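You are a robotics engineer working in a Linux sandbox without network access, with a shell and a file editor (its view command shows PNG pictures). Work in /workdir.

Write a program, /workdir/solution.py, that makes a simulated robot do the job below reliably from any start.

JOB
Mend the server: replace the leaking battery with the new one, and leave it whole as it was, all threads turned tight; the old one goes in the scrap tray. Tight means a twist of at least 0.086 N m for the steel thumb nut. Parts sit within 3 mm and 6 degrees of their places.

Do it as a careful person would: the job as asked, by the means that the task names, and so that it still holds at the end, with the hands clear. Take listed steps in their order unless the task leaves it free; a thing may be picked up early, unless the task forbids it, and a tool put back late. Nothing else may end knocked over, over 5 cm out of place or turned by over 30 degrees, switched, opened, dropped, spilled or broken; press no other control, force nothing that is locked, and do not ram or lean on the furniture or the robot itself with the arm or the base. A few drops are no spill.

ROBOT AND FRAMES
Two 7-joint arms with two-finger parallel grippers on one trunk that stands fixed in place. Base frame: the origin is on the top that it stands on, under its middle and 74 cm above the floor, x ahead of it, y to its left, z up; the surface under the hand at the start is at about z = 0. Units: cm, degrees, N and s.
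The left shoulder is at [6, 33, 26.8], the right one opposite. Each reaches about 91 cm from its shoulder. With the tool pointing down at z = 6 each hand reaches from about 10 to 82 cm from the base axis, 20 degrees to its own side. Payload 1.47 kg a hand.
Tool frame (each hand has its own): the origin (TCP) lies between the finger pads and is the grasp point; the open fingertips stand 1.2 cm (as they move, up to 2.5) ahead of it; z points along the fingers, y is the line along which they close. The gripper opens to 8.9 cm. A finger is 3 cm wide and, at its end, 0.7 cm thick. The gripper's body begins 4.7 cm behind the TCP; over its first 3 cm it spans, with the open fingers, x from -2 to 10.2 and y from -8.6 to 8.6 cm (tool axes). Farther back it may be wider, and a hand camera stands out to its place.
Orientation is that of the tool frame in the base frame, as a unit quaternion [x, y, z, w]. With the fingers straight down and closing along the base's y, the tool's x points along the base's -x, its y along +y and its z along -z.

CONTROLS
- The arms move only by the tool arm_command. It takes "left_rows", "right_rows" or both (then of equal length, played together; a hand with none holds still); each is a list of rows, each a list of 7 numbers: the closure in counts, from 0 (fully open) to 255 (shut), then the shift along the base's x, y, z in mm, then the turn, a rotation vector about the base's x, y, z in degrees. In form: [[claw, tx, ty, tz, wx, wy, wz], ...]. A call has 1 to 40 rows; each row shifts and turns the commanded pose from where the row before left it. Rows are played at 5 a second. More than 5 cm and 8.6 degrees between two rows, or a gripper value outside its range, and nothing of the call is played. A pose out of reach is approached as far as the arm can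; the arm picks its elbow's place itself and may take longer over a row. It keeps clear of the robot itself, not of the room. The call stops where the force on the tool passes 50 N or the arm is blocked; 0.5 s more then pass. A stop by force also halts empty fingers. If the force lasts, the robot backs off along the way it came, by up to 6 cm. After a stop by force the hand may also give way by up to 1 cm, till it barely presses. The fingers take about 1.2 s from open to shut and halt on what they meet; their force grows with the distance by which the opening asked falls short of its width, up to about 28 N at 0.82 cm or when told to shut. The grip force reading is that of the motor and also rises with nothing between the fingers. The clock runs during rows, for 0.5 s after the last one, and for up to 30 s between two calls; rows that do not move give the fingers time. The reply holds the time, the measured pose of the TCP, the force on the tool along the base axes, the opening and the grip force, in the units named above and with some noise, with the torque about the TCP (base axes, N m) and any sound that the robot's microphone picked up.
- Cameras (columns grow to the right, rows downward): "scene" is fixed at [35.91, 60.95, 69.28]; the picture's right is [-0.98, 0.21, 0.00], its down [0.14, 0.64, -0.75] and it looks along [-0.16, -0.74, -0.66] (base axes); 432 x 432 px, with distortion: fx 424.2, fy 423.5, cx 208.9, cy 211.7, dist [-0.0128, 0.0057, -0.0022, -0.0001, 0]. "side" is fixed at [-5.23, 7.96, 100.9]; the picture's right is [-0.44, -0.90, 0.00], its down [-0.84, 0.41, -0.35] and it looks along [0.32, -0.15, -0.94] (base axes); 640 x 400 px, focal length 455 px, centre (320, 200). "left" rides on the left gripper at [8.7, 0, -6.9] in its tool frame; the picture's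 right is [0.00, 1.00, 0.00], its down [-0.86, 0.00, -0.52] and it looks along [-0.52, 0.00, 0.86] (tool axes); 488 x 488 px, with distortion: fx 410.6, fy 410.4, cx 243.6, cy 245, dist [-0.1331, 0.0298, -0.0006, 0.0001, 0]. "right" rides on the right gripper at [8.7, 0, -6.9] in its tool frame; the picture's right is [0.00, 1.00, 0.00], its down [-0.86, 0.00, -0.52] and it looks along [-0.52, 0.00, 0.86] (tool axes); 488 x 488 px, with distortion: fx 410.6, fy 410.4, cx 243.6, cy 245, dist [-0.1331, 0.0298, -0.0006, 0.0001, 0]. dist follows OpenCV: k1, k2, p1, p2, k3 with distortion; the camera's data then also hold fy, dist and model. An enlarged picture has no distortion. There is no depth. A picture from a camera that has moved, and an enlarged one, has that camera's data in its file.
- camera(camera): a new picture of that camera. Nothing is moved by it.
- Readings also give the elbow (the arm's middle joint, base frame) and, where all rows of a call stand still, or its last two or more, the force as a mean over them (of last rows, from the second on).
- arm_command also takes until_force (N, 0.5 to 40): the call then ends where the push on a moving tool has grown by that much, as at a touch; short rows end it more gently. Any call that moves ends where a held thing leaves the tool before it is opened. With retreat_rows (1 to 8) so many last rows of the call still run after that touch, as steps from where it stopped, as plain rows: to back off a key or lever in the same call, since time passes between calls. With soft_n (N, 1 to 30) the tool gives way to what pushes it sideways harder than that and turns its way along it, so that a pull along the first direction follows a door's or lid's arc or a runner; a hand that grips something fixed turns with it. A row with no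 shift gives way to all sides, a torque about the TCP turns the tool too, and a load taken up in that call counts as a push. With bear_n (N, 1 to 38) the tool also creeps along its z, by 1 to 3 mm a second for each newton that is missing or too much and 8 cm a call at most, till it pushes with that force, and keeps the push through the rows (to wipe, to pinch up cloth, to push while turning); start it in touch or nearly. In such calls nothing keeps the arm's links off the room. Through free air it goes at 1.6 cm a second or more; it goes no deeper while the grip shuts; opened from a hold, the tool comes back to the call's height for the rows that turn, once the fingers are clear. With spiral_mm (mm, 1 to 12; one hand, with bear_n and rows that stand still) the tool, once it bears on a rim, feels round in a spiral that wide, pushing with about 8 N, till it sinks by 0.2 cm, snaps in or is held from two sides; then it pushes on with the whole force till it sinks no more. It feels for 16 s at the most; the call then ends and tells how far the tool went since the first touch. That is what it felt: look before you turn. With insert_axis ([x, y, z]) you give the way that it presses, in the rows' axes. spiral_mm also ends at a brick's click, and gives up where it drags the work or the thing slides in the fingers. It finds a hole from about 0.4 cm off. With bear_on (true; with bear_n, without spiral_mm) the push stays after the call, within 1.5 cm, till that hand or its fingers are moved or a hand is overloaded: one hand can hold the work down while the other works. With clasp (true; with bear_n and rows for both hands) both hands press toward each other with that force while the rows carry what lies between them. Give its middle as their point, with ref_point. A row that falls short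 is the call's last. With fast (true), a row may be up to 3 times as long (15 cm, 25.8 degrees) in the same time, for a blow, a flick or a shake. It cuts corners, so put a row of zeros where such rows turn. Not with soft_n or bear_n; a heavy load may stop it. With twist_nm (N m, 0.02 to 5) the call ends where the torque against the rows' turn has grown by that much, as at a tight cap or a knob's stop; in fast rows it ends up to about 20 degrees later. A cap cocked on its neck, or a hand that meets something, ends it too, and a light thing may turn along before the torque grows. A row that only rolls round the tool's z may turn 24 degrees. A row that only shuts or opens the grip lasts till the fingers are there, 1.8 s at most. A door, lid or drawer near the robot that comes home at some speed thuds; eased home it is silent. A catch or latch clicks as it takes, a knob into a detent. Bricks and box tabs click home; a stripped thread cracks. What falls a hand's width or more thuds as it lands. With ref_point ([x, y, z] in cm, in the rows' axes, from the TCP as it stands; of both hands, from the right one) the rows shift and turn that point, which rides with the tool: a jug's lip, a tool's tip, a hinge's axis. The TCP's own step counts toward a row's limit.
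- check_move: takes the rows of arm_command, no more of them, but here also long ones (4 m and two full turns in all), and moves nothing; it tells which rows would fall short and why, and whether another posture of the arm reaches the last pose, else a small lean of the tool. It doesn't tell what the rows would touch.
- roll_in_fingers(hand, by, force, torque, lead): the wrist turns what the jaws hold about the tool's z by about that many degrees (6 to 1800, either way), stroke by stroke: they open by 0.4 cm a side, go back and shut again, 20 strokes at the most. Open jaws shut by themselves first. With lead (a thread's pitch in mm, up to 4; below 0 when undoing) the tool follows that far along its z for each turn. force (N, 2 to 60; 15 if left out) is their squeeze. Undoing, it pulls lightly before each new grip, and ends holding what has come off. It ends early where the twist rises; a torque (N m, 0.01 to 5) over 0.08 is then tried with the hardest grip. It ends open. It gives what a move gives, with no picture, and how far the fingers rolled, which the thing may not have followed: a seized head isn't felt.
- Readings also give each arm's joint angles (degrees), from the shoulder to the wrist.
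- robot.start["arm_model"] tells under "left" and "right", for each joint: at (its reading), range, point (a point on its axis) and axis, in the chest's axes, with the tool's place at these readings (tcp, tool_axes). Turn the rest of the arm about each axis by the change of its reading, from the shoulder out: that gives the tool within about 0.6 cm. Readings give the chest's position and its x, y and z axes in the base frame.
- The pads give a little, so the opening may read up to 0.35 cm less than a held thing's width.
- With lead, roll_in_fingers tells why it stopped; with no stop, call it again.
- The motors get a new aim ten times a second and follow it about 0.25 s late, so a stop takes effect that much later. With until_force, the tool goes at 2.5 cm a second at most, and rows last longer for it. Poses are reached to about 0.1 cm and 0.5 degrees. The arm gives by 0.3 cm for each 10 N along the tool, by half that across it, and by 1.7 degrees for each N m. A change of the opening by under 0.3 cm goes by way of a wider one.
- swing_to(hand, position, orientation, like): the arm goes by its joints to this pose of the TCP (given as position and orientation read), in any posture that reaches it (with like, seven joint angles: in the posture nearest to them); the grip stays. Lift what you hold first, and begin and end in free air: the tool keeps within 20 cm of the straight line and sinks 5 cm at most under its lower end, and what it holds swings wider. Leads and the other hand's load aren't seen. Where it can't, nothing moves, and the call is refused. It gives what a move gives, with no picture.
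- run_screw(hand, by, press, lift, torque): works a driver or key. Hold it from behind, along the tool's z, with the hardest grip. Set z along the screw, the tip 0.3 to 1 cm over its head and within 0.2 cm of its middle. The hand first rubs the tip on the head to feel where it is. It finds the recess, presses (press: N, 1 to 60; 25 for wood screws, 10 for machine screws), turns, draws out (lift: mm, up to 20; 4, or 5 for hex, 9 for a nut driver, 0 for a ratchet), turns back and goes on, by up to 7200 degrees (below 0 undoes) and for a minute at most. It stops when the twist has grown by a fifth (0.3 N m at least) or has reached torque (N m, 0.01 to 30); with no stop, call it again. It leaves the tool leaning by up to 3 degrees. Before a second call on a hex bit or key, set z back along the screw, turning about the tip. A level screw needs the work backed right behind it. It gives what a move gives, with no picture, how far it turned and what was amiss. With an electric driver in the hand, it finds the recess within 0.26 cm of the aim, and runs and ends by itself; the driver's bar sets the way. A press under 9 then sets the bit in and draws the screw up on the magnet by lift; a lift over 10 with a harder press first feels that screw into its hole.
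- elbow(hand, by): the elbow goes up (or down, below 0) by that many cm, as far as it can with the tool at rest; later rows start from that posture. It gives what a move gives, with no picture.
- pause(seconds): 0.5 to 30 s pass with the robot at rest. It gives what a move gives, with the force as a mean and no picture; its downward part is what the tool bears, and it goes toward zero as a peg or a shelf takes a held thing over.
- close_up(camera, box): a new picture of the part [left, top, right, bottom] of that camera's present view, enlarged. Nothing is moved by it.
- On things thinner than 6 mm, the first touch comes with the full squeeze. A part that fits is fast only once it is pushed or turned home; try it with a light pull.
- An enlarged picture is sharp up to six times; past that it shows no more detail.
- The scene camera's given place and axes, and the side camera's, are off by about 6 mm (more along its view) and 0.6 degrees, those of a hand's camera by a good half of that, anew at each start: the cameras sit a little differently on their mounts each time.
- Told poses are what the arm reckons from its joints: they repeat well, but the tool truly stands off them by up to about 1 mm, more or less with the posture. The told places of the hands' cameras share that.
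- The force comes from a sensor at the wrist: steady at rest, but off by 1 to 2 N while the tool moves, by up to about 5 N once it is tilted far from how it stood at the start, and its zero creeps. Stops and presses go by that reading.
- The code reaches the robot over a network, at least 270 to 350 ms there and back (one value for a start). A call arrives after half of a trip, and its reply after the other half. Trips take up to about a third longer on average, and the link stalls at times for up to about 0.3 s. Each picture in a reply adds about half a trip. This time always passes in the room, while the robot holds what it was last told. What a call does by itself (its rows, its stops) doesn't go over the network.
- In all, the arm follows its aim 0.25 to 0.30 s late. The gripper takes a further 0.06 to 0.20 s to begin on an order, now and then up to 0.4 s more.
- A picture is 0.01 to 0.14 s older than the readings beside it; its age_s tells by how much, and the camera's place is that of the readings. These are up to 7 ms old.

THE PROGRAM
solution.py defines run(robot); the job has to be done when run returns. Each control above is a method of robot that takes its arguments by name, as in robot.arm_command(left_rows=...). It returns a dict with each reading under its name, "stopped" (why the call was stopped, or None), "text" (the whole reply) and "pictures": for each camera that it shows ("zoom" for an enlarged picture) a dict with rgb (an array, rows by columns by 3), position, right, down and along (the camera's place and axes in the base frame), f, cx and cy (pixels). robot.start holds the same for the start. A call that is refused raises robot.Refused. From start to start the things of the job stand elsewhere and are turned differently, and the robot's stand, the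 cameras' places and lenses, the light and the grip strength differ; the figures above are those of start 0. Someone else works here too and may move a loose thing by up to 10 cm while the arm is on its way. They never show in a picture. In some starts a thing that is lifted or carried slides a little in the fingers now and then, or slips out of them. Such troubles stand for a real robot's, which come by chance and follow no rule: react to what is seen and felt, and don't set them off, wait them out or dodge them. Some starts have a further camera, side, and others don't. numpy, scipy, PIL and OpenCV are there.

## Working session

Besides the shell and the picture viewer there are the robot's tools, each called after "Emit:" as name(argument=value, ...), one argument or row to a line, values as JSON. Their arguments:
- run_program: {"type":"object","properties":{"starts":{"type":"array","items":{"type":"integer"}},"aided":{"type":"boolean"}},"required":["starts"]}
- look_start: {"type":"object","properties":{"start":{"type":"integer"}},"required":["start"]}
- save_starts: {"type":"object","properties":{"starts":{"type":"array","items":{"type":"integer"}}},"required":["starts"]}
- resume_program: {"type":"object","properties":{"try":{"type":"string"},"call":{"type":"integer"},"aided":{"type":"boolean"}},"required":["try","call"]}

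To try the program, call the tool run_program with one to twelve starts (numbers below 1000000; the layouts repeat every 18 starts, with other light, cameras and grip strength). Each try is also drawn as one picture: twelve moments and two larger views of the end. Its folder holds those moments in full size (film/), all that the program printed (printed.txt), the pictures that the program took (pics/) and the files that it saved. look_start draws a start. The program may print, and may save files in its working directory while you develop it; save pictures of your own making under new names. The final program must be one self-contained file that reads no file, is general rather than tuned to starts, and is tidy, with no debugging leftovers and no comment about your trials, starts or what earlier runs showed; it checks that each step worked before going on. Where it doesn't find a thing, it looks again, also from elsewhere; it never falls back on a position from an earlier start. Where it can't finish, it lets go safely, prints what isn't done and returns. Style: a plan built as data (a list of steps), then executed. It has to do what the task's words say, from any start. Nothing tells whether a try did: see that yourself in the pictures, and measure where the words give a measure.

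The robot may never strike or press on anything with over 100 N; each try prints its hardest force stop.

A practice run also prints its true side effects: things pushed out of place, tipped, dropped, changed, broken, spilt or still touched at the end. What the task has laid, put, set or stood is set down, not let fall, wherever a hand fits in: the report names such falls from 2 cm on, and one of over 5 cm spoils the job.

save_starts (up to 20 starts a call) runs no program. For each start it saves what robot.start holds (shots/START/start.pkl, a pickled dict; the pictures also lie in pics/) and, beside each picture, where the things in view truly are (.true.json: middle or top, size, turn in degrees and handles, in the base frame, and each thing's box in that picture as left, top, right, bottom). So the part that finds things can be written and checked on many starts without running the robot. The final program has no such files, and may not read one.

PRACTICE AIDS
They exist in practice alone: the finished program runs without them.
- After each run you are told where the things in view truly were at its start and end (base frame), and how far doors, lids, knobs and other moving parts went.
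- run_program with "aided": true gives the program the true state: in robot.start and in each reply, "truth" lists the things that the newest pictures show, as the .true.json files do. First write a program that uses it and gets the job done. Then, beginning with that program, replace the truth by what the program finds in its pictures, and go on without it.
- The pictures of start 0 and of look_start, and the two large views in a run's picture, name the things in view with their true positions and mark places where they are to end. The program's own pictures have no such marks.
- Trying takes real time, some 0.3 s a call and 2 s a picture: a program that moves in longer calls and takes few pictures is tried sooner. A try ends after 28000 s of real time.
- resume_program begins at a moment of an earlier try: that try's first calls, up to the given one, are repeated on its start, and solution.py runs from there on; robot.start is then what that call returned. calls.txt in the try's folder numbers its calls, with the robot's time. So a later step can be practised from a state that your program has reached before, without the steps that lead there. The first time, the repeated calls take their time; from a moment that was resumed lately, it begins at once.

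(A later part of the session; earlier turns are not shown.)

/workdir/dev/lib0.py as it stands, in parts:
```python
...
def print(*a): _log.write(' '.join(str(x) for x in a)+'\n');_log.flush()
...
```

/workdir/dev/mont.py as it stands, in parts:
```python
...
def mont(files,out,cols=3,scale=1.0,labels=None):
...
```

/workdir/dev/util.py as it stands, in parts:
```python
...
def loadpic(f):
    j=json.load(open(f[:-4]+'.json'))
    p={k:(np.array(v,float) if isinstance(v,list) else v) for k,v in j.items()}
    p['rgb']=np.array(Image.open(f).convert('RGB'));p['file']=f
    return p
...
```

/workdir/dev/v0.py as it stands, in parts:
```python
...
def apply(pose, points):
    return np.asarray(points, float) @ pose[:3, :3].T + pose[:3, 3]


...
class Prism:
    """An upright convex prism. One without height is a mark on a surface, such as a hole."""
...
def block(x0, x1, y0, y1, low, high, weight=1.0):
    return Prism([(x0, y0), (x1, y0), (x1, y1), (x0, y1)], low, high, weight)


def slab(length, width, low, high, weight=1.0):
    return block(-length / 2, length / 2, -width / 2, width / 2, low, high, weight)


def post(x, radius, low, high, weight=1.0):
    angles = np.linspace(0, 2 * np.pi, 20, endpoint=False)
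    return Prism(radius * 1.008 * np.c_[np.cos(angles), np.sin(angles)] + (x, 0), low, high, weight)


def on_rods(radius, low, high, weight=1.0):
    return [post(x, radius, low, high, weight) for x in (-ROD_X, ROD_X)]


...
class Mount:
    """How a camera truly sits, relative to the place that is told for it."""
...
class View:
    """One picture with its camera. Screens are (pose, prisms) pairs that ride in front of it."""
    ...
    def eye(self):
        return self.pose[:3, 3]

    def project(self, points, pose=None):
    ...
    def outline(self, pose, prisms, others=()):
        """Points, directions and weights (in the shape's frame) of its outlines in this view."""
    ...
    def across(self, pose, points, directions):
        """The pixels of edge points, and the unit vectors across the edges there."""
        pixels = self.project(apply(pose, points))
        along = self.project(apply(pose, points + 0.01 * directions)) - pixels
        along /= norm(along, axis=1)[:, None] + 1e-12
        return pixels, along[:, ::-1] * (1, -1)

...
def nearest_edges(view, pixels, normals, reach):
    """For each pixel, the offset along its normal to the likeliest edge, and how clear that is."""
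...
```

View /workdir/view/a.png

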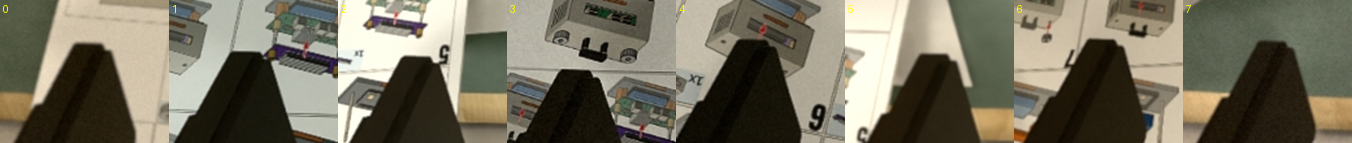

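```bash
cd /workdir; ls; ls dev runs; cat dev/p0_head.py dev/p1_geom.py dev/p3_fit.py
```

```text
dev
pics
runs
shots
solution.py
start0
view
dev:
cal14.pkl
e1.py
e2.py
e3.py
e4.py
e5.py
e6.py
e7.py
kin.py
lib0.py
mont.py
p0_head.py
p1_geom.py
p3_fit.py
t1.py
util.py
v0.py

runs:
002_start14
003_start14
004_start14
005_start14
006_start0
006_start14
006_start3
006_start6
007_start14
008_start14
009_start14
010_start14
011_start11
011_start29
012_start11
012_start29
013_start14
import itertools

import cv2
import numpy as np
from numpy.linalg import inv, norm
from scipy import ndimage
from scipy.spatial.transform import Rotation

UP = np.array([0.0, 0.0, 1.0])
ROD_X = 5.5
EDGE_PITCH = 0.25
FAINT_EDGE = 0.05
MOUNT_SLACK = (0.4, 0.4, 0.4, 0.4, 0.4, 0.4)
# ------------------------------------------------------------------ geometry

def frame(rotation=None, origin=(0, 0, 0)):
    pose = np.eye(4)
    pose[:3, 3] = origin
    if rotation is not None:
        pose[:3, :3] = rotation
    return pose


def shift(x=0.0, y=0.0, z=0.0):
    return frame(origin=(x, y, z))


def twist(step):
    """The pose for a shift (cm) and a rotation vector (degrees), six numbers in all."""
    return frame(cv2.Rodrigues(np.radians(np.asarray(step[3:], float)))[0], step[:3])


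def untwist(pose):
    return np.r_[pose[:3, 3], Rotation.from_matrix(pose[:3, :3]).as_rotvec(degrees=True)]


def upright(x, y, z, yaw):
    return twist([x, y, z, 0, 0, yaw])


def hanging(x, y, z, yaw):
    """The tool with its fingers straight down and its camera toward yaw."""
    return upright(x, y, z, yaw) @ np.diag([1.0, -1.0, -1.0, 1.0])


def apply(pose, points):
    return np.asarray(points, float) @ pose[:3, :3].T + pose[:3, 3]


def yaw_of(pose):
    return np.degrees(np.arctan2(pose[1, 0], pose[0, 0]))


def lean_of(pose):
    return np.degrees(np.arccos(np.clip(pose[2, 2], -1, 1)))


def wrap(angle):
    return (angle + 180) % 360 - 180


def at_height(pose, z):
    return shift(z=z - pose[2, 3]) @ pose


def gap(a, b):
    """Shift and rotation vector, in base axes, that lead from pose a to pose b."""
    return untwist(frame(b[:3, :3] @ a[:3, :3].T, b[:3, 3] - a[:3, 3]))


def stepped(pose, step):
    return frame(twist(step)[:3, :3] @ pose[:3, :3], pose[:3, 3] + step[:3])


def grid(*axes):
    return np.stack(np.meshgrid(*axes, indexing="ij"), -1).reshape(-1, len(axes))


def span(low, high, pitch):
    return np.linspace(low, high, int(np.ceil((high - low) / pitch - 1e-6)) + 1)


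# ------------------------------------------------------------------ shapes

class Prism:
    """An upright convex prism. One without height is a mark on a surface, such as a hole."""

    def __init__(self, outline, low, high, weight=1.0):
        self.outline, self.low, self.high = np.asarray(outline, float), low, high
        sides = np.roll(self.outline, -1, 0) - self.outline
        lengths = norm(sides, axis=1)
        along = np.c_[sides / lengths[:, None], np.zeros(len(sides))]
        out = np.cross(along, UP)
        self.normals = np.r_[out, [UP, -UP]]
        self.offsets = np.r_[(out[:, :2] * self.outline).sum(1), high, -low]
        rims = [(high, UP), (low, -UP)] if high > low else [(high, UP)]
        edges = []
        for i, corner in enumerate(self.outline):
            count = int(np.ceil(lengths[i] / EDGE_PITCH))
            share = weight * np.sqrt(lengths[i] / count / EDGE_PITCH)
            for (z, cap), t in itertools.product(rims, (np.arange(count) + 0.5) / count):
                edges.append([*(corner + t * sides[i]), z, *along[i], *cap,
                              *(out[i] if high > low else -cap), share])
            count = int((high - low) / EDGE_PITCH + 0.4)
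            for t in (np.arange(count) + 0.5) / max(count, 1):
                edges.append([*corner, low + t * (high - low), *UP, *out[i - 1], *out[i], weight])
        # Each row: a point on an edge, its direction, the normals of its two faces, a weight.
        self.edges = np.array(edges if weight else []).reshape(-1, 13)

    def blocks(self, points, eye, skin=-0.02):
        """Which of the points this prism hides from the eye."""
        if self.high <= self.low:
            return np.zeros(len(points), bool)
        room = self.offsets + skin - points @ self.normals.T
        rate = (eye - points) @ self.normals.T
        reach = room / np.where(np.abs(rate) < 1e-9, 1e-9, rate)
        enter = np.where(rate <= -1e-9, reach, 0).max(1).clip(0)
        leave = np.where(rate > -1e-9, reach, 1).min(1).clip(None, 1)
        return enter < leave


def block(x0, x1, y0, y1, low, high, weight=1.0):
    return Prism([(x0, y0), (x1, y0), (x1, y1), (x0, y1)], low, high, weight)


def slab(length, width, low, high, weight=1.0):
    return block(-length / 2, length / 2, -width / 2, width / 2, low, high, weight)


def post(x, radius, low, high, weight=1.0):
    angles = np.linspace(0, 2 * np.pi, 20, endpoint=False)
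    return Prism(radius * 1.008 * np.c_[np.cos(angles), np.sin(angles)] + (x, 0), low, high, weight)


def on_rods(radius, low, high, weight=1.0):
    return [post(x, radius, low, high, weight) for x in (-ROD_X, ROD_X)]


# ------------------------------------------------------------------ pictures

class Mount:
    """How a camera truly sits, relative to the place that is told for it."""

    def __init__(self):
        self.error = np.eye(4)
        self.known = False


class View:
    """One picture with its camera. Screens are (pose, prisms) pairs that ride in front of it."""

    def __init__(self, picture, mount=None, tool=None, screens=()):
        self.rgb = np.ascontiguousarray(picture["rgb"], np.uint8)
        axes = np.array([picture["right"], picture["down"], picture["along"]], float).T
        self.told = frame(Rotation.from_matrix(axes).as_matrix(), picture["position"])
        self.focal = np.array([picture["f"], picture.get("fy", picture["f"])], float)
        self.centre = np.array([picture["cx"], picture["cy"]], float)
        self.lens = np.array(picture.get("dist", np.zeros(5)), float)
        self.mount, self.tool, self.screens = mount or Mount(), tool, list(screens)
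        self.tone = np.log(cv2.GaussianBlur(self.rgb.astype(np.float32), (0, 0), 0.7) + 60)

    @property
    def pose(self):
        return self.told @ self.mount.error

    @property
    def eye(self):
        return self.pose[:3, 3]

    def project(self, points, pose=None):
        pose = self.pose if pose is None else pose
        local = (points - pose[:3, 3]) @ pose[:3, :3]
        depth = np.maximum(local[..., 2], 1e-3)
        x, y = (local[..., 0] / depth).clip(-9, 9), (local[..., 1] / depth).clip(-9, 9)
        k1, k2, p1, p2, k3 = self.lens
        r2 = np.minimum(x * x + y * y, 1.2)
        radial = 1 + r2 * (k1 + r2 * (k2 + r2 * k3))
        bent = np.stack([x * radial + 2 * p1 * x * y + p2 * (r2 + 2 * x * x),
                         y * radial + 2 * p2 * x * y + p1 * (r2 + 2 * y * y)], -1)
        return self.centre + self.focal * bent

    def holds(self, pixels, margin=2):
        size = np.array(self.rgb.shape[1::-1])
        return ((pixels > margin) & (pixels < size - 1 - margin)).all(-1)

    def hidden(self, points, bodies=()):
        """Which points lie behind one of the bodies or behind the camera's own screens."""
        hidden = np.zeros(len(points), bool)
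        for group, skin in ((bodies, -0.02), (self.screens, 0.05)):
            for pose, prisms in group:
                back = inv(pose)
                local, eye = apply(back, points), apply(back, self.eye)
                for prism in prisms:
                    hidden |= prism.blocks(local, eye, skin)
        return hidden

    def outline(self, pose, prisms, others=()):
        """Points, directions and weights (in the shape's frame) of its outlines in this view."""
        edges = np.concatenate([prism.edges for prism in prisms])
        sight = apply(inv(pose), self.eye) - edges[:, :3]
        sight /= norm(sight, axis=1)[:, None]
        turning = (sight * edges[:, 6:9]).sum(1) * (sight * edges[:, 9:12]).sum(1) < 0
        edges = edges[turning & (np.abs((sight * edges[:, 3:6]).sum(1)) < 0.96)]
        points = apply(pose, edges[:, :3])
        seen = self.holds(self.project(points)) & ~self.hidden(points, [(pose, prisms), *others])
        return edges[seen, :3], edges[seen, 3:6], edges[seen, 12]

    def across(self, pose, points, directions):
        """The pixels of edge points, and the unit vectors across the edges there."""
        pixels = self.project(apply(pose, points))
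        along = self.project(apply(pose, points + 0.01 * directions)) - pixels
        along /= norm(along, axis=1)[:, None] + 1e-12
        return pixels, along[:, ::-1] * (1, -1)

    def scale(self, point):
        """Pixels to the cm at a point."""
        return self.focal[0] / max(norm(point - self.eye), 1.0)


def sample(image, pixels):
    """The image's values at pixels of any shape, zero outside of it."""
    flat = pixels.reshape(-1, 2).astype(np.float32)
    padded = np.r_[flat, np.zeros((-len(flat) % 1024 or 1024, 2), np.float32)].reshape(-1, 1024, 2)
    values = cv2.remap(image, padded, None, cv2.INTER_LINEAR)
    return values.reshape(-1, *image.shape[2:])[:len(flat)].reshape(pixels.shape[:-1] + image.shape[2:])


def nearest_edges(view, pixels, normals, reach):
    """For each pixel, the offset along its normal to the likeliest edge, and how clear that is."""
    offsets = np.arange(-np.ceil(reach) - 1.5, np.ceil(reach) + 1.6, 0.5)
    line = pixels[:, None] + offsets[:, None] * normals[:, None]
    line = line.clip(0, np.array(view.rgb.shape[1::-1]) - 1.0)
    sideways = (normals[:, ::-1] * (1, -1))[:, None]
    profile = sum(sample(view.tone, line + s * sideways * view.holds(line)[..., None])
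                  for s in (-1.3, 0, 1.3)) / 3
    slope = norm(profile[:, 2:] - profile[:, :-2], axis=2)
    before, here, after, offsets = slope[:, :-2], slope[:, 1:-1], slope[:, 2:], offsets[2:-2]
    clear = ((here >= before) & (here > after)) * here ** 2 / (here ** 2 + FAINT_EDGE ** 2)
    best = (clear * here ** 0.3 * np.exp(-(offsets / reach) ** 2 * 1.5)).argmax(1)
    at = np.arange(len(best)), best
    bend = np.minimum(before[at] - 2 * here[at] + after[at], -1e-9)
    return offsets[best] + (0.25 * (before[at] - after[at]) / bend).clip(-0.25, 0.25), clear[at]


def fit(views, prisms, pose, slack, others=(), reaches=(6, 4, 3, 2, 2), pivot=None, mount=None,
        expected=None):
    """Lay a shape's outlines on the edges in the views; gives its pose and the share that agrees.

    slack is how far each of the six freedoms about the pivot may stray from the expected pose.
    With a mount, the place of the camera on the hand is solved for as well.
    """
    pivot = np.eye(4) if pivot is None else pivot
    home, unpivot = (pose if expected is None else expected) @ pivot, inv(pivot)
    state = untwist(inv(home) @ pose @ pivot)
    slack = np.array(slack, float)
    if mount:
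        state, slack = np.r_[state, untwist(mount.error)], np.r_[slack, MOUNT_SLACK]
    share = 0.0

    def misses(trial):
        placed = home @ twist(trial[:6]) @ unpivot
        return np.concatenate([
            ((view.project(apply(placed, points), view.told @ twist(trial[6:]) if mount else None)
              - found) * normals).sum(1) for view, points, found, normals in matches])

    for reach in reaches:
        matches, weights, clarity = [], [], []
        for view in views:
            points, directions, weight = view.outline(pose, prisms, others)
            if len(points):
                pixels, normals = view.across(pose, points, directions)
                offset, clear = nearest_edges(view, pixels, normals, reach)
                matches.append((view, points, pixels + offset[:, None] * normals, normals))
                weights.append(weight)
                clarity.append(clear)
        if sum(map(len, weights)) < 15:
            return pose, 0.0
        weights, clarity = np.concatenate(weights), np.concatenate(clarity)
        miss = misses(state)
        rates = np.array([misses(state + nudge) - miss for nudge in np.eye(len(state)) * 1e-3]).T / 1e-3
        change = np.zeros(len(state))
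        for tolerance in (0.6 * reach, 0.4 * reach, 0.3 * reach, 0.3 * reach):
            trust = weights * clarity / (1 + ((miss + rates @ change) / tolerance) ** 2) ** 2
            change = -np.linalg.solve(rates.T * trust @ rates + np.diag(slack ** -2.0),
                                      rates.T @ (trust * miss) + state / slack ** 2)
        state = state + change
        share = (weights * clarity * np.exp(-((miss + rates @ change) / 1.3) ** 2)).sum() / weights.sum()
        pose = home @ twist(state[:6]) @ unpivot
        if mount:
            mount.error = twist(state[6:])
    return pose, share
```

```bash
cd /workdir; cat dev/t1.py dev/util.py dev/lib0.py dev/kin.py dev/mont.py; ls runs/0{07,08,09,10}_start14/pics/*zoom.png; nproc; free -g
```

```text
from util import *
from v0 import *
np.set_printoptions(precision=2,suppress=True,linewidth=200)
D='../runs/010_start14/pics/'
fs=sorted(glob.glob(D+'*_zoom.png'))
M=Mount()
BASE=[slab(13.2,6.4,0,1),*on_rods(.25,1,8.3)]
vs=[View(loadpic(f),M) for f in fs[12:17]]
pose=upright(24.9,15.6,0,-87)
pose,sh=fit(vs,BASE,pose,[1,1,.001,.01,.01,5],reaches=(25,20,15,10,6,4,3,2,2),mount=M)
print(untwist(pose),sh,untwist(M.error))
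pickle.dump((pose,M.error),open('cal14.pkl','wb'))
def plane(v,pose,z,axis='z',res=0.02):
    if axis=='z':
        X,Y=np.meshgrid(np.arange(-7,7,res),np.arange(3.6,-3.6,-res));P=np.stack([X,Y,X*0+z],-1);y0=3.6
    else:
        X,Y=np.meshgrid(np.arange(-7,7,res),np.arange(axis,axis-7.2,-res));P=np.stack([X,X*0+z,Y],-1);y0=axis
    o=np.ascontiguousarray(sample(v.rgb,v.project(apply(pose,P))))
    o=(255*(o/255.)**0.7).astype(np.uint8)
    for x in range(-7,8):
        for y in range(-4,12): cv2.drawMarker(o,(int(round((x+7)/res)),int(round((y0-y)/res))),(255,0,0) if x and y else (0,255,255),cv2.MARKER_CROSS,7)
    return o
V=lambda r,n:View(loadpic(glob.glob(f'../runs/{r}_start14/pics/{n}_*.png')[0]),M)
if __name__=='__main__':
    L=[('010',266,1.6,'z'),('010',197,3.8,'z'),('009',163,5.55,'z'),('009',163,3.96,'z'),('008',130,7.3,'z'),('010',273,0,9),('009',170,-2.8,7),('010',204,-.9,7)]
    mont([plane(V(r,n),pose,z,a) for r,n,z,a in L],'../view/a.png',2,1,L)
import numpy as np, cv2, json, pickle, glob
from PIL import Image
from mont import mont
def loadpic(f):
    j=json.load(open(f[:-4]+'.json'))
    p={k:(np.array(v,float) if isinstance(v,list) else v) for k,v in j.items()}
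    p['rgb']=np.array(Image.open(f).convert('RGB'));p['file']=f
    return p
def proj(pic,P):
    d=np.atleast_2d(P)-pic['position']
    z=d@pic['along']
    x=d@pic['right']/z;y=d@pic['down']/z
    bad=(z<=0)|(x*x+y*y>1.3)
    if 'dist' in pic:
        k1,k2,p1,p2,k3=pic['dist'];r=x*x+y*y;g=1+k1*r+k2*r*r
        x,y=x*g+2*p1*x*y+p2*(r+2*x*x),y*g+p1*(r+2*y*y)+2*p2*x*y
    u=np.c_[pic['cx']+pic['f']*x,pic['cy']+pic.get('fy',pic['f'])*y];u[bad]=-1e4
    return u
def ortho(pic,xr=(-15,85),yr=(-105,75),res=0.4,z=0):
    X,Y=np.meshgrid(np.arange(xr[1],xr[0],-res),np.arange(yr[1],yr[0],-res),indexing='ij')
    u=proj(pic,np.c_[X.ravel(),Y.ravel(),np.full(X.size,z)]).astype(np.float32).reshape(*X.shape,2)
    return cv2.remap(pic['rgb'],u[...,0],u[...,1],cv2.INTER_LINEAR)
def start(s): return pickle.load(open(f'/workdir/shots/{s}/start.pkl','rb'))
def truth(s):
    out={}
    for f in glob.glob(f'/workdir/shots/{s}/pics/*.true.json'):
        for o in json.load(open(f))['things']:
            out.setdefault(o['name'],{}).update(o)
    for o in out.values():
        if 'centre' not in o: o['centre']=o['top']
    return out
import numpy as np, time, pickle, json
from scipy.spatial.transform import Rotation as Rot
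def down(yaw):
    c,s=np.cos(np.radians(yaw)),np.sin(np.radians(yaw))
    return np.array([[c,s,0],[s,-c,0],[0,0,-1.]])
class Arm:
    def __init__(s,robot,hand,claw=0):
        s.robot=robot;s.h=hand;s.claw=claw;s.upd(robot.start);s.sync()
    def sync(s): s.cp=s.p.copy();s.cR=s.R.copy()
    def upd(s,r):
        s.r=r
        s.p=np.array(r[s.h+'_position']);s.R=Rot.from_quat(r[s.h+'_orientation']).as_matrix()
        return r
    def show(s,tag=''):
        r=s.r;h=s.h
        extra=[l for l in r['text'].split('\n') if not l.startswith(('left_','right_','chest','time_s','left joints','right joints'))]
        print(tag,'t',r['time_s'],'p',r[h+'_position'],'yaw %.2f'%np.degrees(np.arctan2(s.R[1,0],s.R[0,0])),'tilt %.2f'%np.degrees(np.arccos(min(1,-s.R[2,2]))),'F',r[h+'_contact_force'],'T',r[h+'_torque'],'w',r[h+'_gripper_width'],r[h+'_grasp_force'],'q',[round(a) for a in r[h+'_joint angles']],(r['stopped'] or '')[:100],[e for e in extra if not e.startswith('stopped')] or '')
    def move(s,p=None,R=None,claw=None,step=4.0,rstep=8.0,tag='',hold=0,**kw):
        if claw is not None: s.claw=claw
        p=s.cp if p is None else np.array(p,float); R=s.cR if R is None else R
        d=p-s.cp; w=Rot.from_matrix(R@s.cR.T).as_rotvec(degrees=True);s.cp=p;s.cR=R
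        n=int(max(1,np.ceil(np.linalg.norm(d)/step),np.ceil(np.linalg.norm(w)/rstep)))
        n=min(n,40-hold)
        rows=[[s.claw,*(d*10/n),*(w/n)] for _ in range(n)]+[[s.claw,0,0,0,0,0,0]]*hold
        rows=[[float(a) for a in r] for r in rows]
        s.upd(s.robot.arm_command(**{s.h+'_rows':rows},**kw)); s.show(tag or 'mv %s'%np.round(p,2))
        if s.r['stopped'] or 'bear_n' in kw or 'soft_n' in kw: s.sync()
        return s.r
    def rel(s,d,n=1,hold=0,tag='rel',**kw):
        s.cp=s.cp+np.array(d)
        rows=[[float(s.claw),*[float(a)*10/n for a in d],0,0,0] for _ in range(n)]+[[s.claw,0,0,0,0,0,0]]*hold
        s.upd(s.robot.arm_command(**{s.h+'_rows':rows},**kw)); s.show(tag)
        if s.r['stopped'] or 'bear_n' in kw or 'soft_n' in kw: s.sync()
        return s.r
    def grip(s,claw,n=1):
        s.claw=claw
        s.upd(s.robot.arm_command(**{s.h+'_rows':[[claw,0,0,0,0,0,0]]*n})); s.show('grip %d'%claw)
    def swing(s,p,R,like=None):
        kw={} if like is None else {'like':like}
        s.upd(s.robot.swing_to(hand=s.h,position=[float(a) for a in p],orientation=[float(a) for a in Rot.from_matrix(R).as_quat()],**kw)); s.show('swing');s.cp=np.array(p,float);s.cR=R
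    def roll(s,**kw):
        s.upd(s.robot.roll_in_fingers(hand=s.h,**kw));s.show('roll %s'%kw);s.sync()
    def pause(s,t=0.5):
        s.upd(s.robot.pause(seconds=t));s.show('pause')
def counts(w): return int(round(np.clip((8.98-w)/0.0355,0,255)))
def things(r,name=None):
    t=r['truth']
    if isinstance(t,dict): t=t['things']
    return [o for o in t if name is None or o['name']==name]
def ptruth(r):
    for o in things(r): print('    ',{k:v for k,v in o.items() if k not in('box','boxes')})
def tip(w): return 1.2+np.sqrt(5.5**2-((w-1.79)/2)**2)-4.204
_log=open('log.txt','w')
def print(*a): _log.write(' '.join(str(x) for x in a)+'\n');_log.flush()
def short(r,names=None):
    print('   truth',[(o['name'],o['centre'],o['size'],o['yaw'],o['tilt'],o['foot_top_z']) for o in things(r) if 'centre' in o and (o['name'] in names if names else o['name'] not in ('server leaflet','scrap tray','coffee mug'))])
def proj(pic,P):
    d=np.atleast_2d(P)-pic['position']
    x=d@pic['right']/(d@pic['along']);y=d@pic['down']/(d@pic['along'])
    if 'dist' in pic:
        k1,k2,p1,p2,k3=pic['dist'];r=x*x+y*y;g=1+k1*r+k2*r*r
        x,y=x*g+2*p1*x*y+p2*(r+2*x*x),y*g+p1*(r+2*y*y)+2*p2*x*y
    return np.c_[pic['cx']+pic['f']*x,pic['cy']+pic.get('fy',pic['f'])*y]
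def zoom(robot,cam,c,rad):
    r=robot.camera(camera=cam);pic=r['pictures'][cam]
    u=proj(pic,c)[0];h=min(rad*pic['f']/np.linalg.norm(c-pic['position']),pic['rgb'].shape[0]/2-1)
    H,W=pic['rgb'].shape[:2]
    u=np.clip(u,h,[W-h,H-h])
    robot.close_up(camera=cam,box=[int(a) for a in (u[0]-h,u[1]-h,u[0]+h,u[1]+h)])
    return r
def views(robot,A,c,yaw,z):
    c=np.array([c[0],c[1],z])
    for dy,back,h in ((0,-3,12),(-90,-3,12),(-90,9,8),(90,9,8),(0,9,8)):
        R=down(yaw+dy)
        A.move(c+R[:,0]*back+[0,0,max(h,13-z)],R,claw=0,hold=2)
        r=zoom(robot,A.h,c,8)
    short(r)
    zoom(robot,'side',c,7)
def takeoff(robot,A,c,yaw,w,tipz,foot,spot,syaw=None):
    z=tipz+tip(w)
    A.move([c[0],c[1],16],down(yaw),claw=counts(w+1.4),hold=2)
    A.move([c[0],c[1],z],step=2,hold=1)
    robot.camera(camera=A.h)
    A.grip(255);A.pause();robot.camera(camera=A.h)
    A.move([c[0],c[1],z+1],step=0.3,hold=3)
    A.move([c[0],c[1],z+11.5-foot],step=1,hold=3)
    short(robot.camera(camera=A.h))
    A.move([*spot,z+11.5-foot],down(yaw if syaw is None else syaw));A.move([*spot,z-foot+0.8]);A.rel([0,0,-1.5],n=10,until_force=3)
    A.grip(counts(w+1.4));A.move([*spot,16])
import numpy as np
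from scipy.spatial.transform import Rotation as Rot
class Kin:
    def __init__(s,start,hand):
        m=start['arm_model'][hand]
        s.o=np.array(start['chest position']);s.at=np.array(m['at']);s.rng=np.array(m['range'])
        s.pt=np.array(m['point'])+s.o;s.ax=np.array(m['axis']);s.ax/=np.linalg.norm(s.ax,axis=1)[:,None]
        s.tcp=np.array(m['tcp'])+s.o;s.R0=np.array(m['tool_axes']).T
    def fk(s,q):
        R=np.eye(3);t=np.zeros(3);P=[];A=[]
        Rs=Rot.from_rotvec(s.ax*np.radians(np.array(q)-s.at)[:,None]).as_matrix()
        for i in range(7):
            P.append(R@s.pt[i]+t);A.append(R@s.ax[i])
            t=t+R@(s.pt[i]-Rs[i]@s.pt[i]);R=R@Rs[i]
        return R@s.tcp+t,R@s.R0,np.array(P),np.array(A)
    def ik(s,p,R,q,fix=()):
        q=np.array(q,float)
        for i in range(100):
            p0,R0,P,A=s.fk(q)
            e=np.r_[p-p0,20*Rot.from_matrix(R@R0.T).as_rotvec()]
            if np.linalg.norm(e)<1e-3: return q
            J=np.r_[np.cross(A,p0-P).T,20*A.T];J[:,list(fix)]=0
            d=np.degrees(J.T@np.linalg.solve(J@J.T+0.5*np.eye(6),e))
            q+=d*min(1,15/abs(d).max())
        return None
import sys
from PIL import Image, ImageDraw
def mont(files,out,cols=3,scale=1.0,labels=None):
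    ims=[Image.open(f).convert('RGB') if isinstance(f,str) else Image.fromarray(f) for f in files]
    w=int(max(i.width for i in ims)*scale);h=int(max(i.height for i in ims)*scale)
    rows=(len(ims)+cols-1)//cols
    M=Image.new('RGB',(w*cols,h*rows))
    for k,i in enumerate(ims):
        i=i.resize((int(i.width*scale),int(i.height*scale)),Image.LANCZOS)
        l=labels[k] if labels else (files[k][-28:] if isinstance(files[k],str) else str(k))
        ImageDraw.Draw(i).text((3,3),str(l),fill=(255,255,0))
        M.paste(i,((k%cols)*w,(k//cols)*h))
    M.save(out)
if __name__=='__main__':
    mont(sys.argv[4:],sys.argv[1],int(sys.argv[2]),float(sys.argv[3]))
runs/007_start14/pics/036_zoom.png
runs/007_start14/pics/079_zoom.png
runs/008_start14/pics/094_zoom.png
runs/008_start14/pics/097_zoom.png
runs/008_start14/pics/100_zoom.png
runs/008_start14/pics/104_zoom.png
runs/008_start14/pics/107_zoom.png
runs/008_start14/pics/109_zoom.png
runs/008_start14/pics/127_zoom.png
runs/008_start14/pics/130_zoom.png
runs/008_start14/pics/134_zoom.png
runs/008_start14/pics/137_zoom.png
runs/008_start14/pics/140_zoom.png
runs/008_start14/pics/142_zoom.png
runs/009_start14/pics/160_zoom.png
runs/009_start14/pics/163_zoom.png
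runs/009_start14/pics/166_zoom.png
runs/009_start14/pics/169_zoom.png
runs/009_start14/pics/173_zoom.png
runs/009_start14/pics/175_zoom.png
runs/010_start14/pics/194_zoom.png
runs/010_start14/pics/197_zoom.png
runs/010_start14/pics/200_zoom.png
runs/010_start14/pics/204_zoom.png
runs/010_start14/pics/207_zoom.png
runs/010_start14/pics/209_zoom.png
runs/010_start14/pics/227_zoom.png
runs/010_start14/pics/230_zoom.png
runs/010_start14/pics/234_zoom.png
runs/010_start14/pics/237_zoom.png
runs/010_start14/pics/240_zoom.png
runs/010_start14/pics/242_zoom.png
runs/010_start14/pics/263_zoom.png
runs/010_start14/pics/266_zoom.png
runs/010_start14/pics/269_zoom.png
runs/010_start14/pics/272_zoom.png
runs/010_start14/pics/276_zoom.png
runs/010_start14/pics/278_zoom.png
runs/010_start14/pics/281_zoom.png
runs/010_start14/pics/284_zoom.png
runs/010_start14/pics/287_zoom.png
runs/010_start14/pics/290_zoom.png
runs/010_start14/pics/293_zoom.png
runs/010_start14/pics/295_zoom.png
2
               total        used        free      shared  buff/cache   available
Mem:               3           0           3           0           0           3
Swap:              0           0           0
```

```bash
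cd /workdir/dev; sed -i "s/('010',273,0,9),('009',170,-2.8,7)/('010',272,0,9),('009',169,-2.8,7)/" t1.py; python t1.py
```

```text
[ 24.94  15.55  -0.     0.    -0.   -86.95] 0.5740093914475544 [ 0.48  0.26 -0.3   0.1  -0.28  0.26]
```

View /workdir/view/a.png

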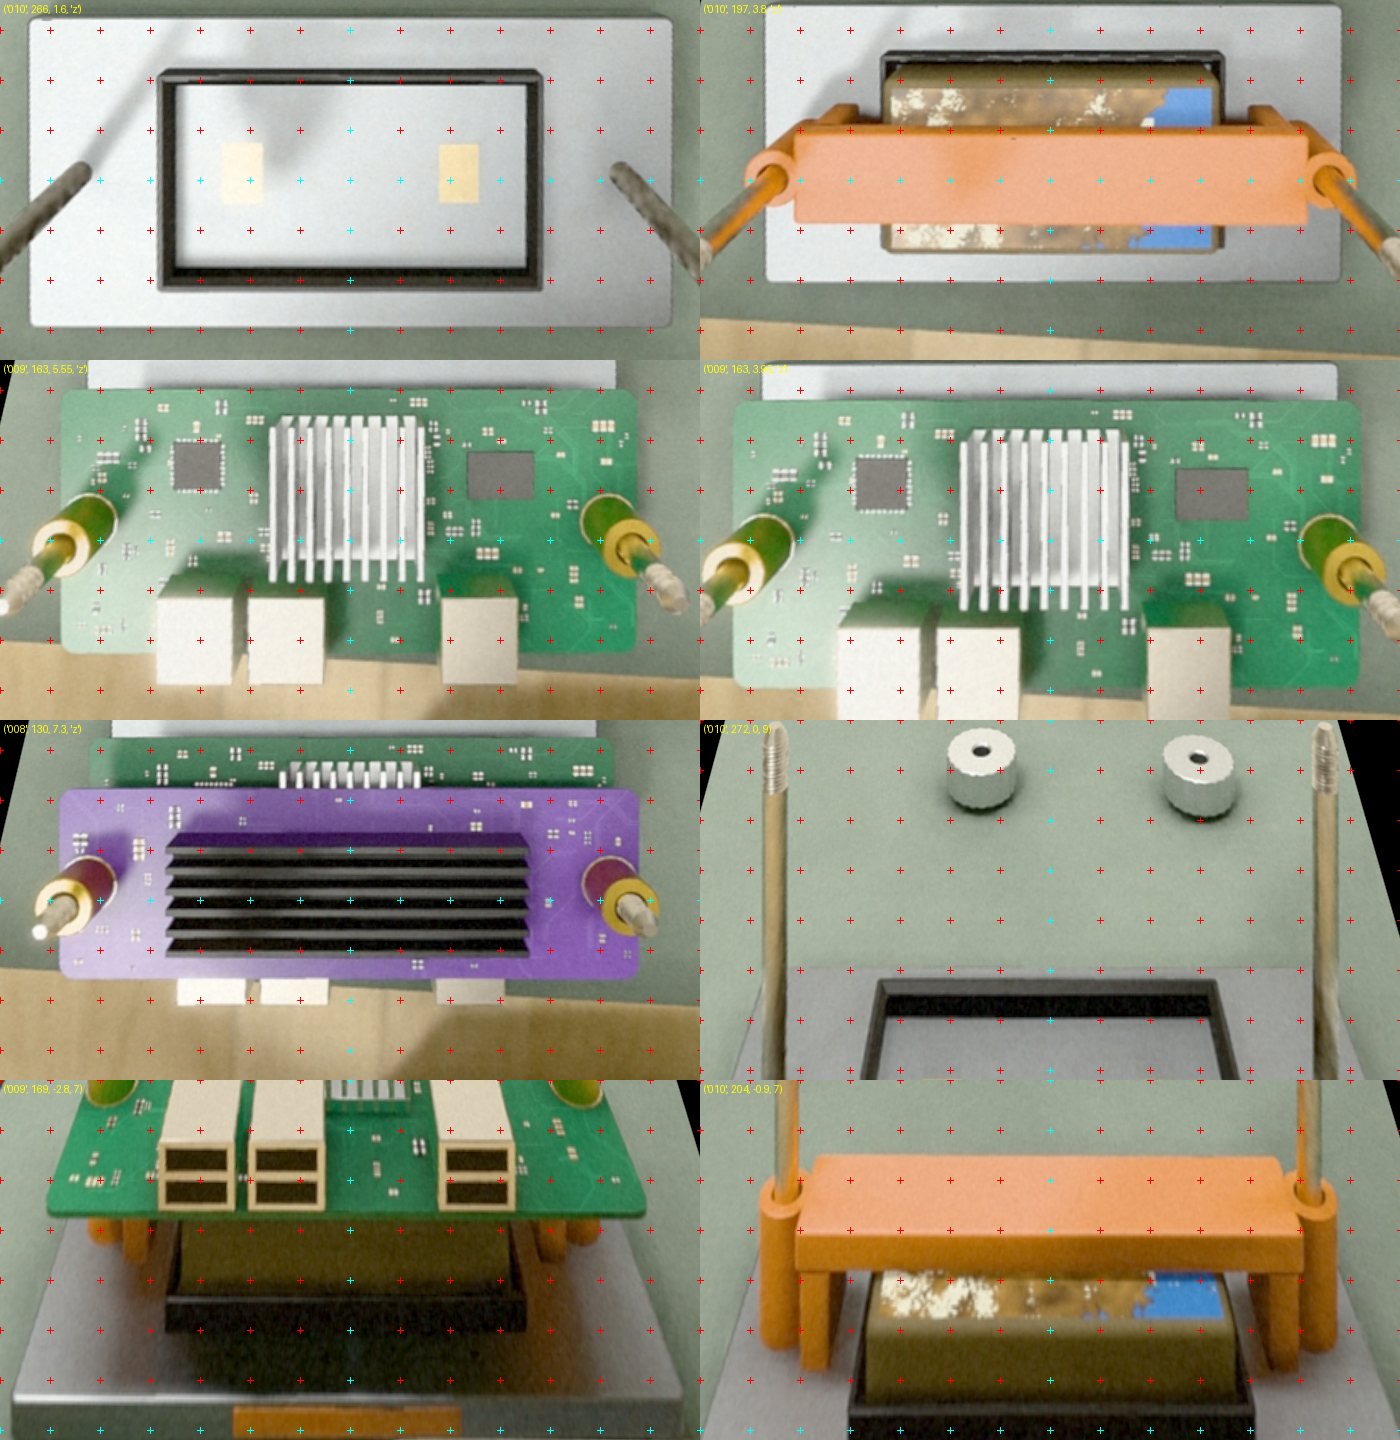

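```bash
cd /workdir/dev; cat > t2.py <<'EOF'
from util import *
from v0 import *
import sys
np.set_printoptions(precision=2,suppress=True,linewidth=200)
pose,err=pickle.load(open('cal14.pkl','rb'))
M=Mount();M.error=err
V=lambda r,n:View(loadpic(glob.glob(f'../runs/{r}_start14/pics/{n:03d}_*.png')[0]),M)
def mk(s):
    if s[0]=='b': return block(*s[1])
    x0,x1,y0,y1,l,h=s[1]
    p=post((x0+x1)/2,(x1-x0+y1-y0)/4,l,h);return Prism(p.outline+(0,(y0+y1)/2),l,h)
def P(x,r,l,h): return ['p',[x-r,x+r,-r,r,l,h]]
def B(*a): return ['b',list(a)]
def S(a,b,l,h): return B(-a/2,a/2,-b/2,b/2,l,h)
def PP(r,l,h): return [P(-5.5,r,l,h),P(5.5,r,l,h)]
RODS=on_rods(.25,1,8.7)
def dims(views,specs,occl=(),reaches=(8,6,4,3,3,2,2)):
    for reach in reaches:
        for s in specs:
            d=np.array(s[1],float);A=[];b=[];w=[]
            oth=[mk(t) for t in specs if t is not s]+RODS+list(occl)
            for v in views:
                pts,dirs,wt=v.outline(pose,[mk(s)],[(pose,oth)])
                if not len(pts): continue
                px,n=v.across(pose,pts,dirs);o,c=nearest_edges(v,px,n,reach)
                J=[]
                for k in range(3):
                    g=((v.project(apply(pose,pts+np.eye(3)[k]*1e-3))-px)*n).sum(1)/1e-3
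                    t=(pts[:,k]-d[2*k])/(d[2*k+1]-d[2*k]) if d[2*k+1]>d[2*k] else np.zeros(len(pts))
                    J+=[g*(1-t),g*t]
                A.append(np.array(J).T);b.append(o);w.append(wt*c/(1+(o/(0.6*reach))**2))
            if not A: continue
            A=np.concatenate(A);b=np.concatenate(b);w=np.concatenate(w)
            x=np.linalg.solve(A.T*w@A+np.eye(6)*400,A.T@(w*b))
            if d[5]==d[4]: x[5]=x[4]
            s[1]=list(d+x)
    for s in specs: print(s[0],np.array(s[1]),'size',np.diff(s[1])[::2],'mid',(np.array(s[1])[::2]+s[1][1::2])/2)
def draw(v,pose,prisms,others=(),k=2):
    o=cv2.resize(v.rgb,None,fx=k,fy=k,interpolation=cv2.INTER_CUBIC)
    pts,_,_=v.outline(pose,prisms,others)
    for u in v.project(apply(pose,pts)): cv2.circle(o,tuple(int(a) for a in np.round(((u+.5)*k-.5)*16)),20,(255,0,0),-1,cv2.LINE_AA,4)
    return o
sets={
'base':(('010',[263,266,269,272,276]),[S(13.2,6.4,0,1),B(-3.85,3.85,-2.2,-2.0,1,1.6),B(-3.85,3.85,2.0,2.2,1,1.6),B(-3.85,-3.65,-2.2,2.2,1,1.6),B(3.65,3.85,-2.2,2.2,1,1.6)],[]),
'batt':(('010',[227,230,234,237,240]),[S(7,3.7,1,2.9)],[slab(7.7,4.4,1,1.8)]),
'clamp':(('010',[194,197,200,204,207]),[S(10.2,1.8,3.0,3.8),*PP(.5,1,3.8),B(-5,-4.4,-.7,.7,1,3),B(4.4,5,-.7,.7,1,3),*PP(.33,3.8,3.8)],[slab(7.7,4.4,1,1.8),slab(7,3.7,1,2.9)]),
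'main':(('009',[160,163,166,169,173]),[S(12.2,5.6,4.3,4.46),*PP(.5,3.8,6),B(-1.5,1.5,-.7,2.3,4.5,5.9),B(-3.85,-2.35,-2.8,-1.1,4.5,5.8),B(-2.0,-.5,-2.8,-1.1,4.5,5.8),B(1.85,3.35,-2.8,-1.1,4.5,5.8)],[]),
'drive':(('008',[127,130,134,137,140]),[S(12.2,4,6.3,6.45),*PP(.5,6,7.6),S(7.2,2.2,6.45,7.4)],[]),
'cover':(('008',[94,97,100,104,107]),[S(13.2,6.4,1,7.8),S(4,1.2,9.5,10.5)],[]),
}
if __name__=='__main__':
  for name in sys.argv[1:]:
    (r,ns),specs,oc=sets[name];print(name)
    vs=[V(r,n) for n in ns]
    dims(vs,specs,oc)
    mont([draw(v,pose,[mk(s) for s in specs],[(pose,RODS+oc)]) for v in vs[1:]],f'../view/{name}.png',2,0.8)
EOF
python t2.py base batt clamp main drive cover
```

```text
base
b [-6.59  6.58 -3.17  3.16  0.04  1.04] size [13.17  6.33  1.  ] mid [-0.   -0.01  0.54]
b [-3.8   3.79 -2.16 -1.92  1.15  1.72] size [7.59 0.24 0.57] mid [-0.01 -2.04  1.44]
b [-3.79  3.8   1.95  2.16  1.14  1.76] size [7.58 0.21 0.62] mid [0.   2.05 1.45]
b [-3.82 -3.59 -2.11  2.13  1.14  1.69] size [0.24 4.24 0.55] mid [-3.7   0.01  1.42]
b [ 3.6   3.82 -2.14  2.06  1.04  1.73] size [0.22 4.2  0.69] mid [ 3.71 -0.04  1.38]
batt
b [-3.54  3.5  -1.84  1.88  1.    2.89] size [7.04 3.72 1.89] mid [-0.02  0.02  1.94]
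clamp
b [-5.12  5.08 -0.87  0.95  3.15  3.84] size [10.2   1.82  0.69] mid [-0.02  0.04  3.5 ]
p [-5.97 -5.11 -0.63  0.73  1.15  3.66] size [0.86 1.36 2.52] mid [-5.54  0.05  2.41]
p [ 5.4   5.84 -0.72  0.81  1.06  3.83] size [0.45 1.53 2.77] mid [5.62 0.04 2.44]
b [-5.11 -4.49 -0.57  0.62  0.82  3.  ] size [0.62 1.19 2.18] mid [-4.8   0.03  1.91]
b [ 4.4   4.98 -0.86  0.92  1.11  3.03] size [0.58 1.79 1.92] mid [4.69 0.03 2.07]
p [-5.85 -5.19 -0.23  0.34  3.91  3.91] size [0.66 0.58 0.  ] mid [-5.52  0.05  3.91]
p [ 5.16  5.83 -0.27  0.31  3.87  3.87] size [0.67 0.59 0.  ] mid [5.49 0.02 3.87]
main
b [-6.22  6.04 -2.77  2.84  4.37  4.3 ] size [12.26  5.61 -0.06] mid [-0.09  0.03  4.34]
p [-6.08 -5.1  -0.58  0.61  3.98  6.11] size [0.98 1.19 2.13] mid [-5.59  0.02  5.05]
p [ 4.91  5.96 -0.55  0.56  3.98  6.09] size [1.05 1.11 2.1 ] mid [5.43 0.01 5.04]
b [-1.45  1.45 -0.71  2.33  4.62  5.89] size [2.9  3.04 1.26] mid [-0.    0.81  5.26]
b [-3.83 -2.33 -2.79 -1.12  4.38  5.77] size [1.5  1.67 1.39] mid [-3.08 -1.95  5.08]
b [-2.05 -0.55 -2.77 -1.13  4.51  5.78] size [1.5  1.65 1.26] mid [-1.3  -1.95  5.15]
b [ 1.83  3.3  -2.78 -1.1   4.33  5.73] size [1.47 1.68 1.4 ] mid [ 2.57 -1.94  5.03]
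drive
b [-6.21  5.98 -1.99  2.04  6.42  6.25] size [12.2   4.02 -0.17] mid [-0.12  0.02  6.33]
p [-6.09 -5.09 -0.57  0.58  6.28  7.74] size [0.99 1.15 1.46] mid [-5.59  0.01  7.01]
p [ 4.9   5.95 -0.52  0.55  6.28  7.7 ] size [1.05 1.08 1.42] mid [5.42 0.02 6.99]
b [-3.66  3.5  -1.08  1.12  6.31  7.4 ] size [7.16 2.2  1.08] mid [-0.08  0.02  6.86]
cover
b [-6.69  6.55 -3.2   3.26  1.1   7.91] size [13.24  6.46  6.81] mid [-0.07  0.03  4.5 ]
b [-2.02  1.88 -0.56  0.58  9.85 10.55] size [3.9  1.14 0.7 ] mid [-0.07  0.01 10.2 ]
```

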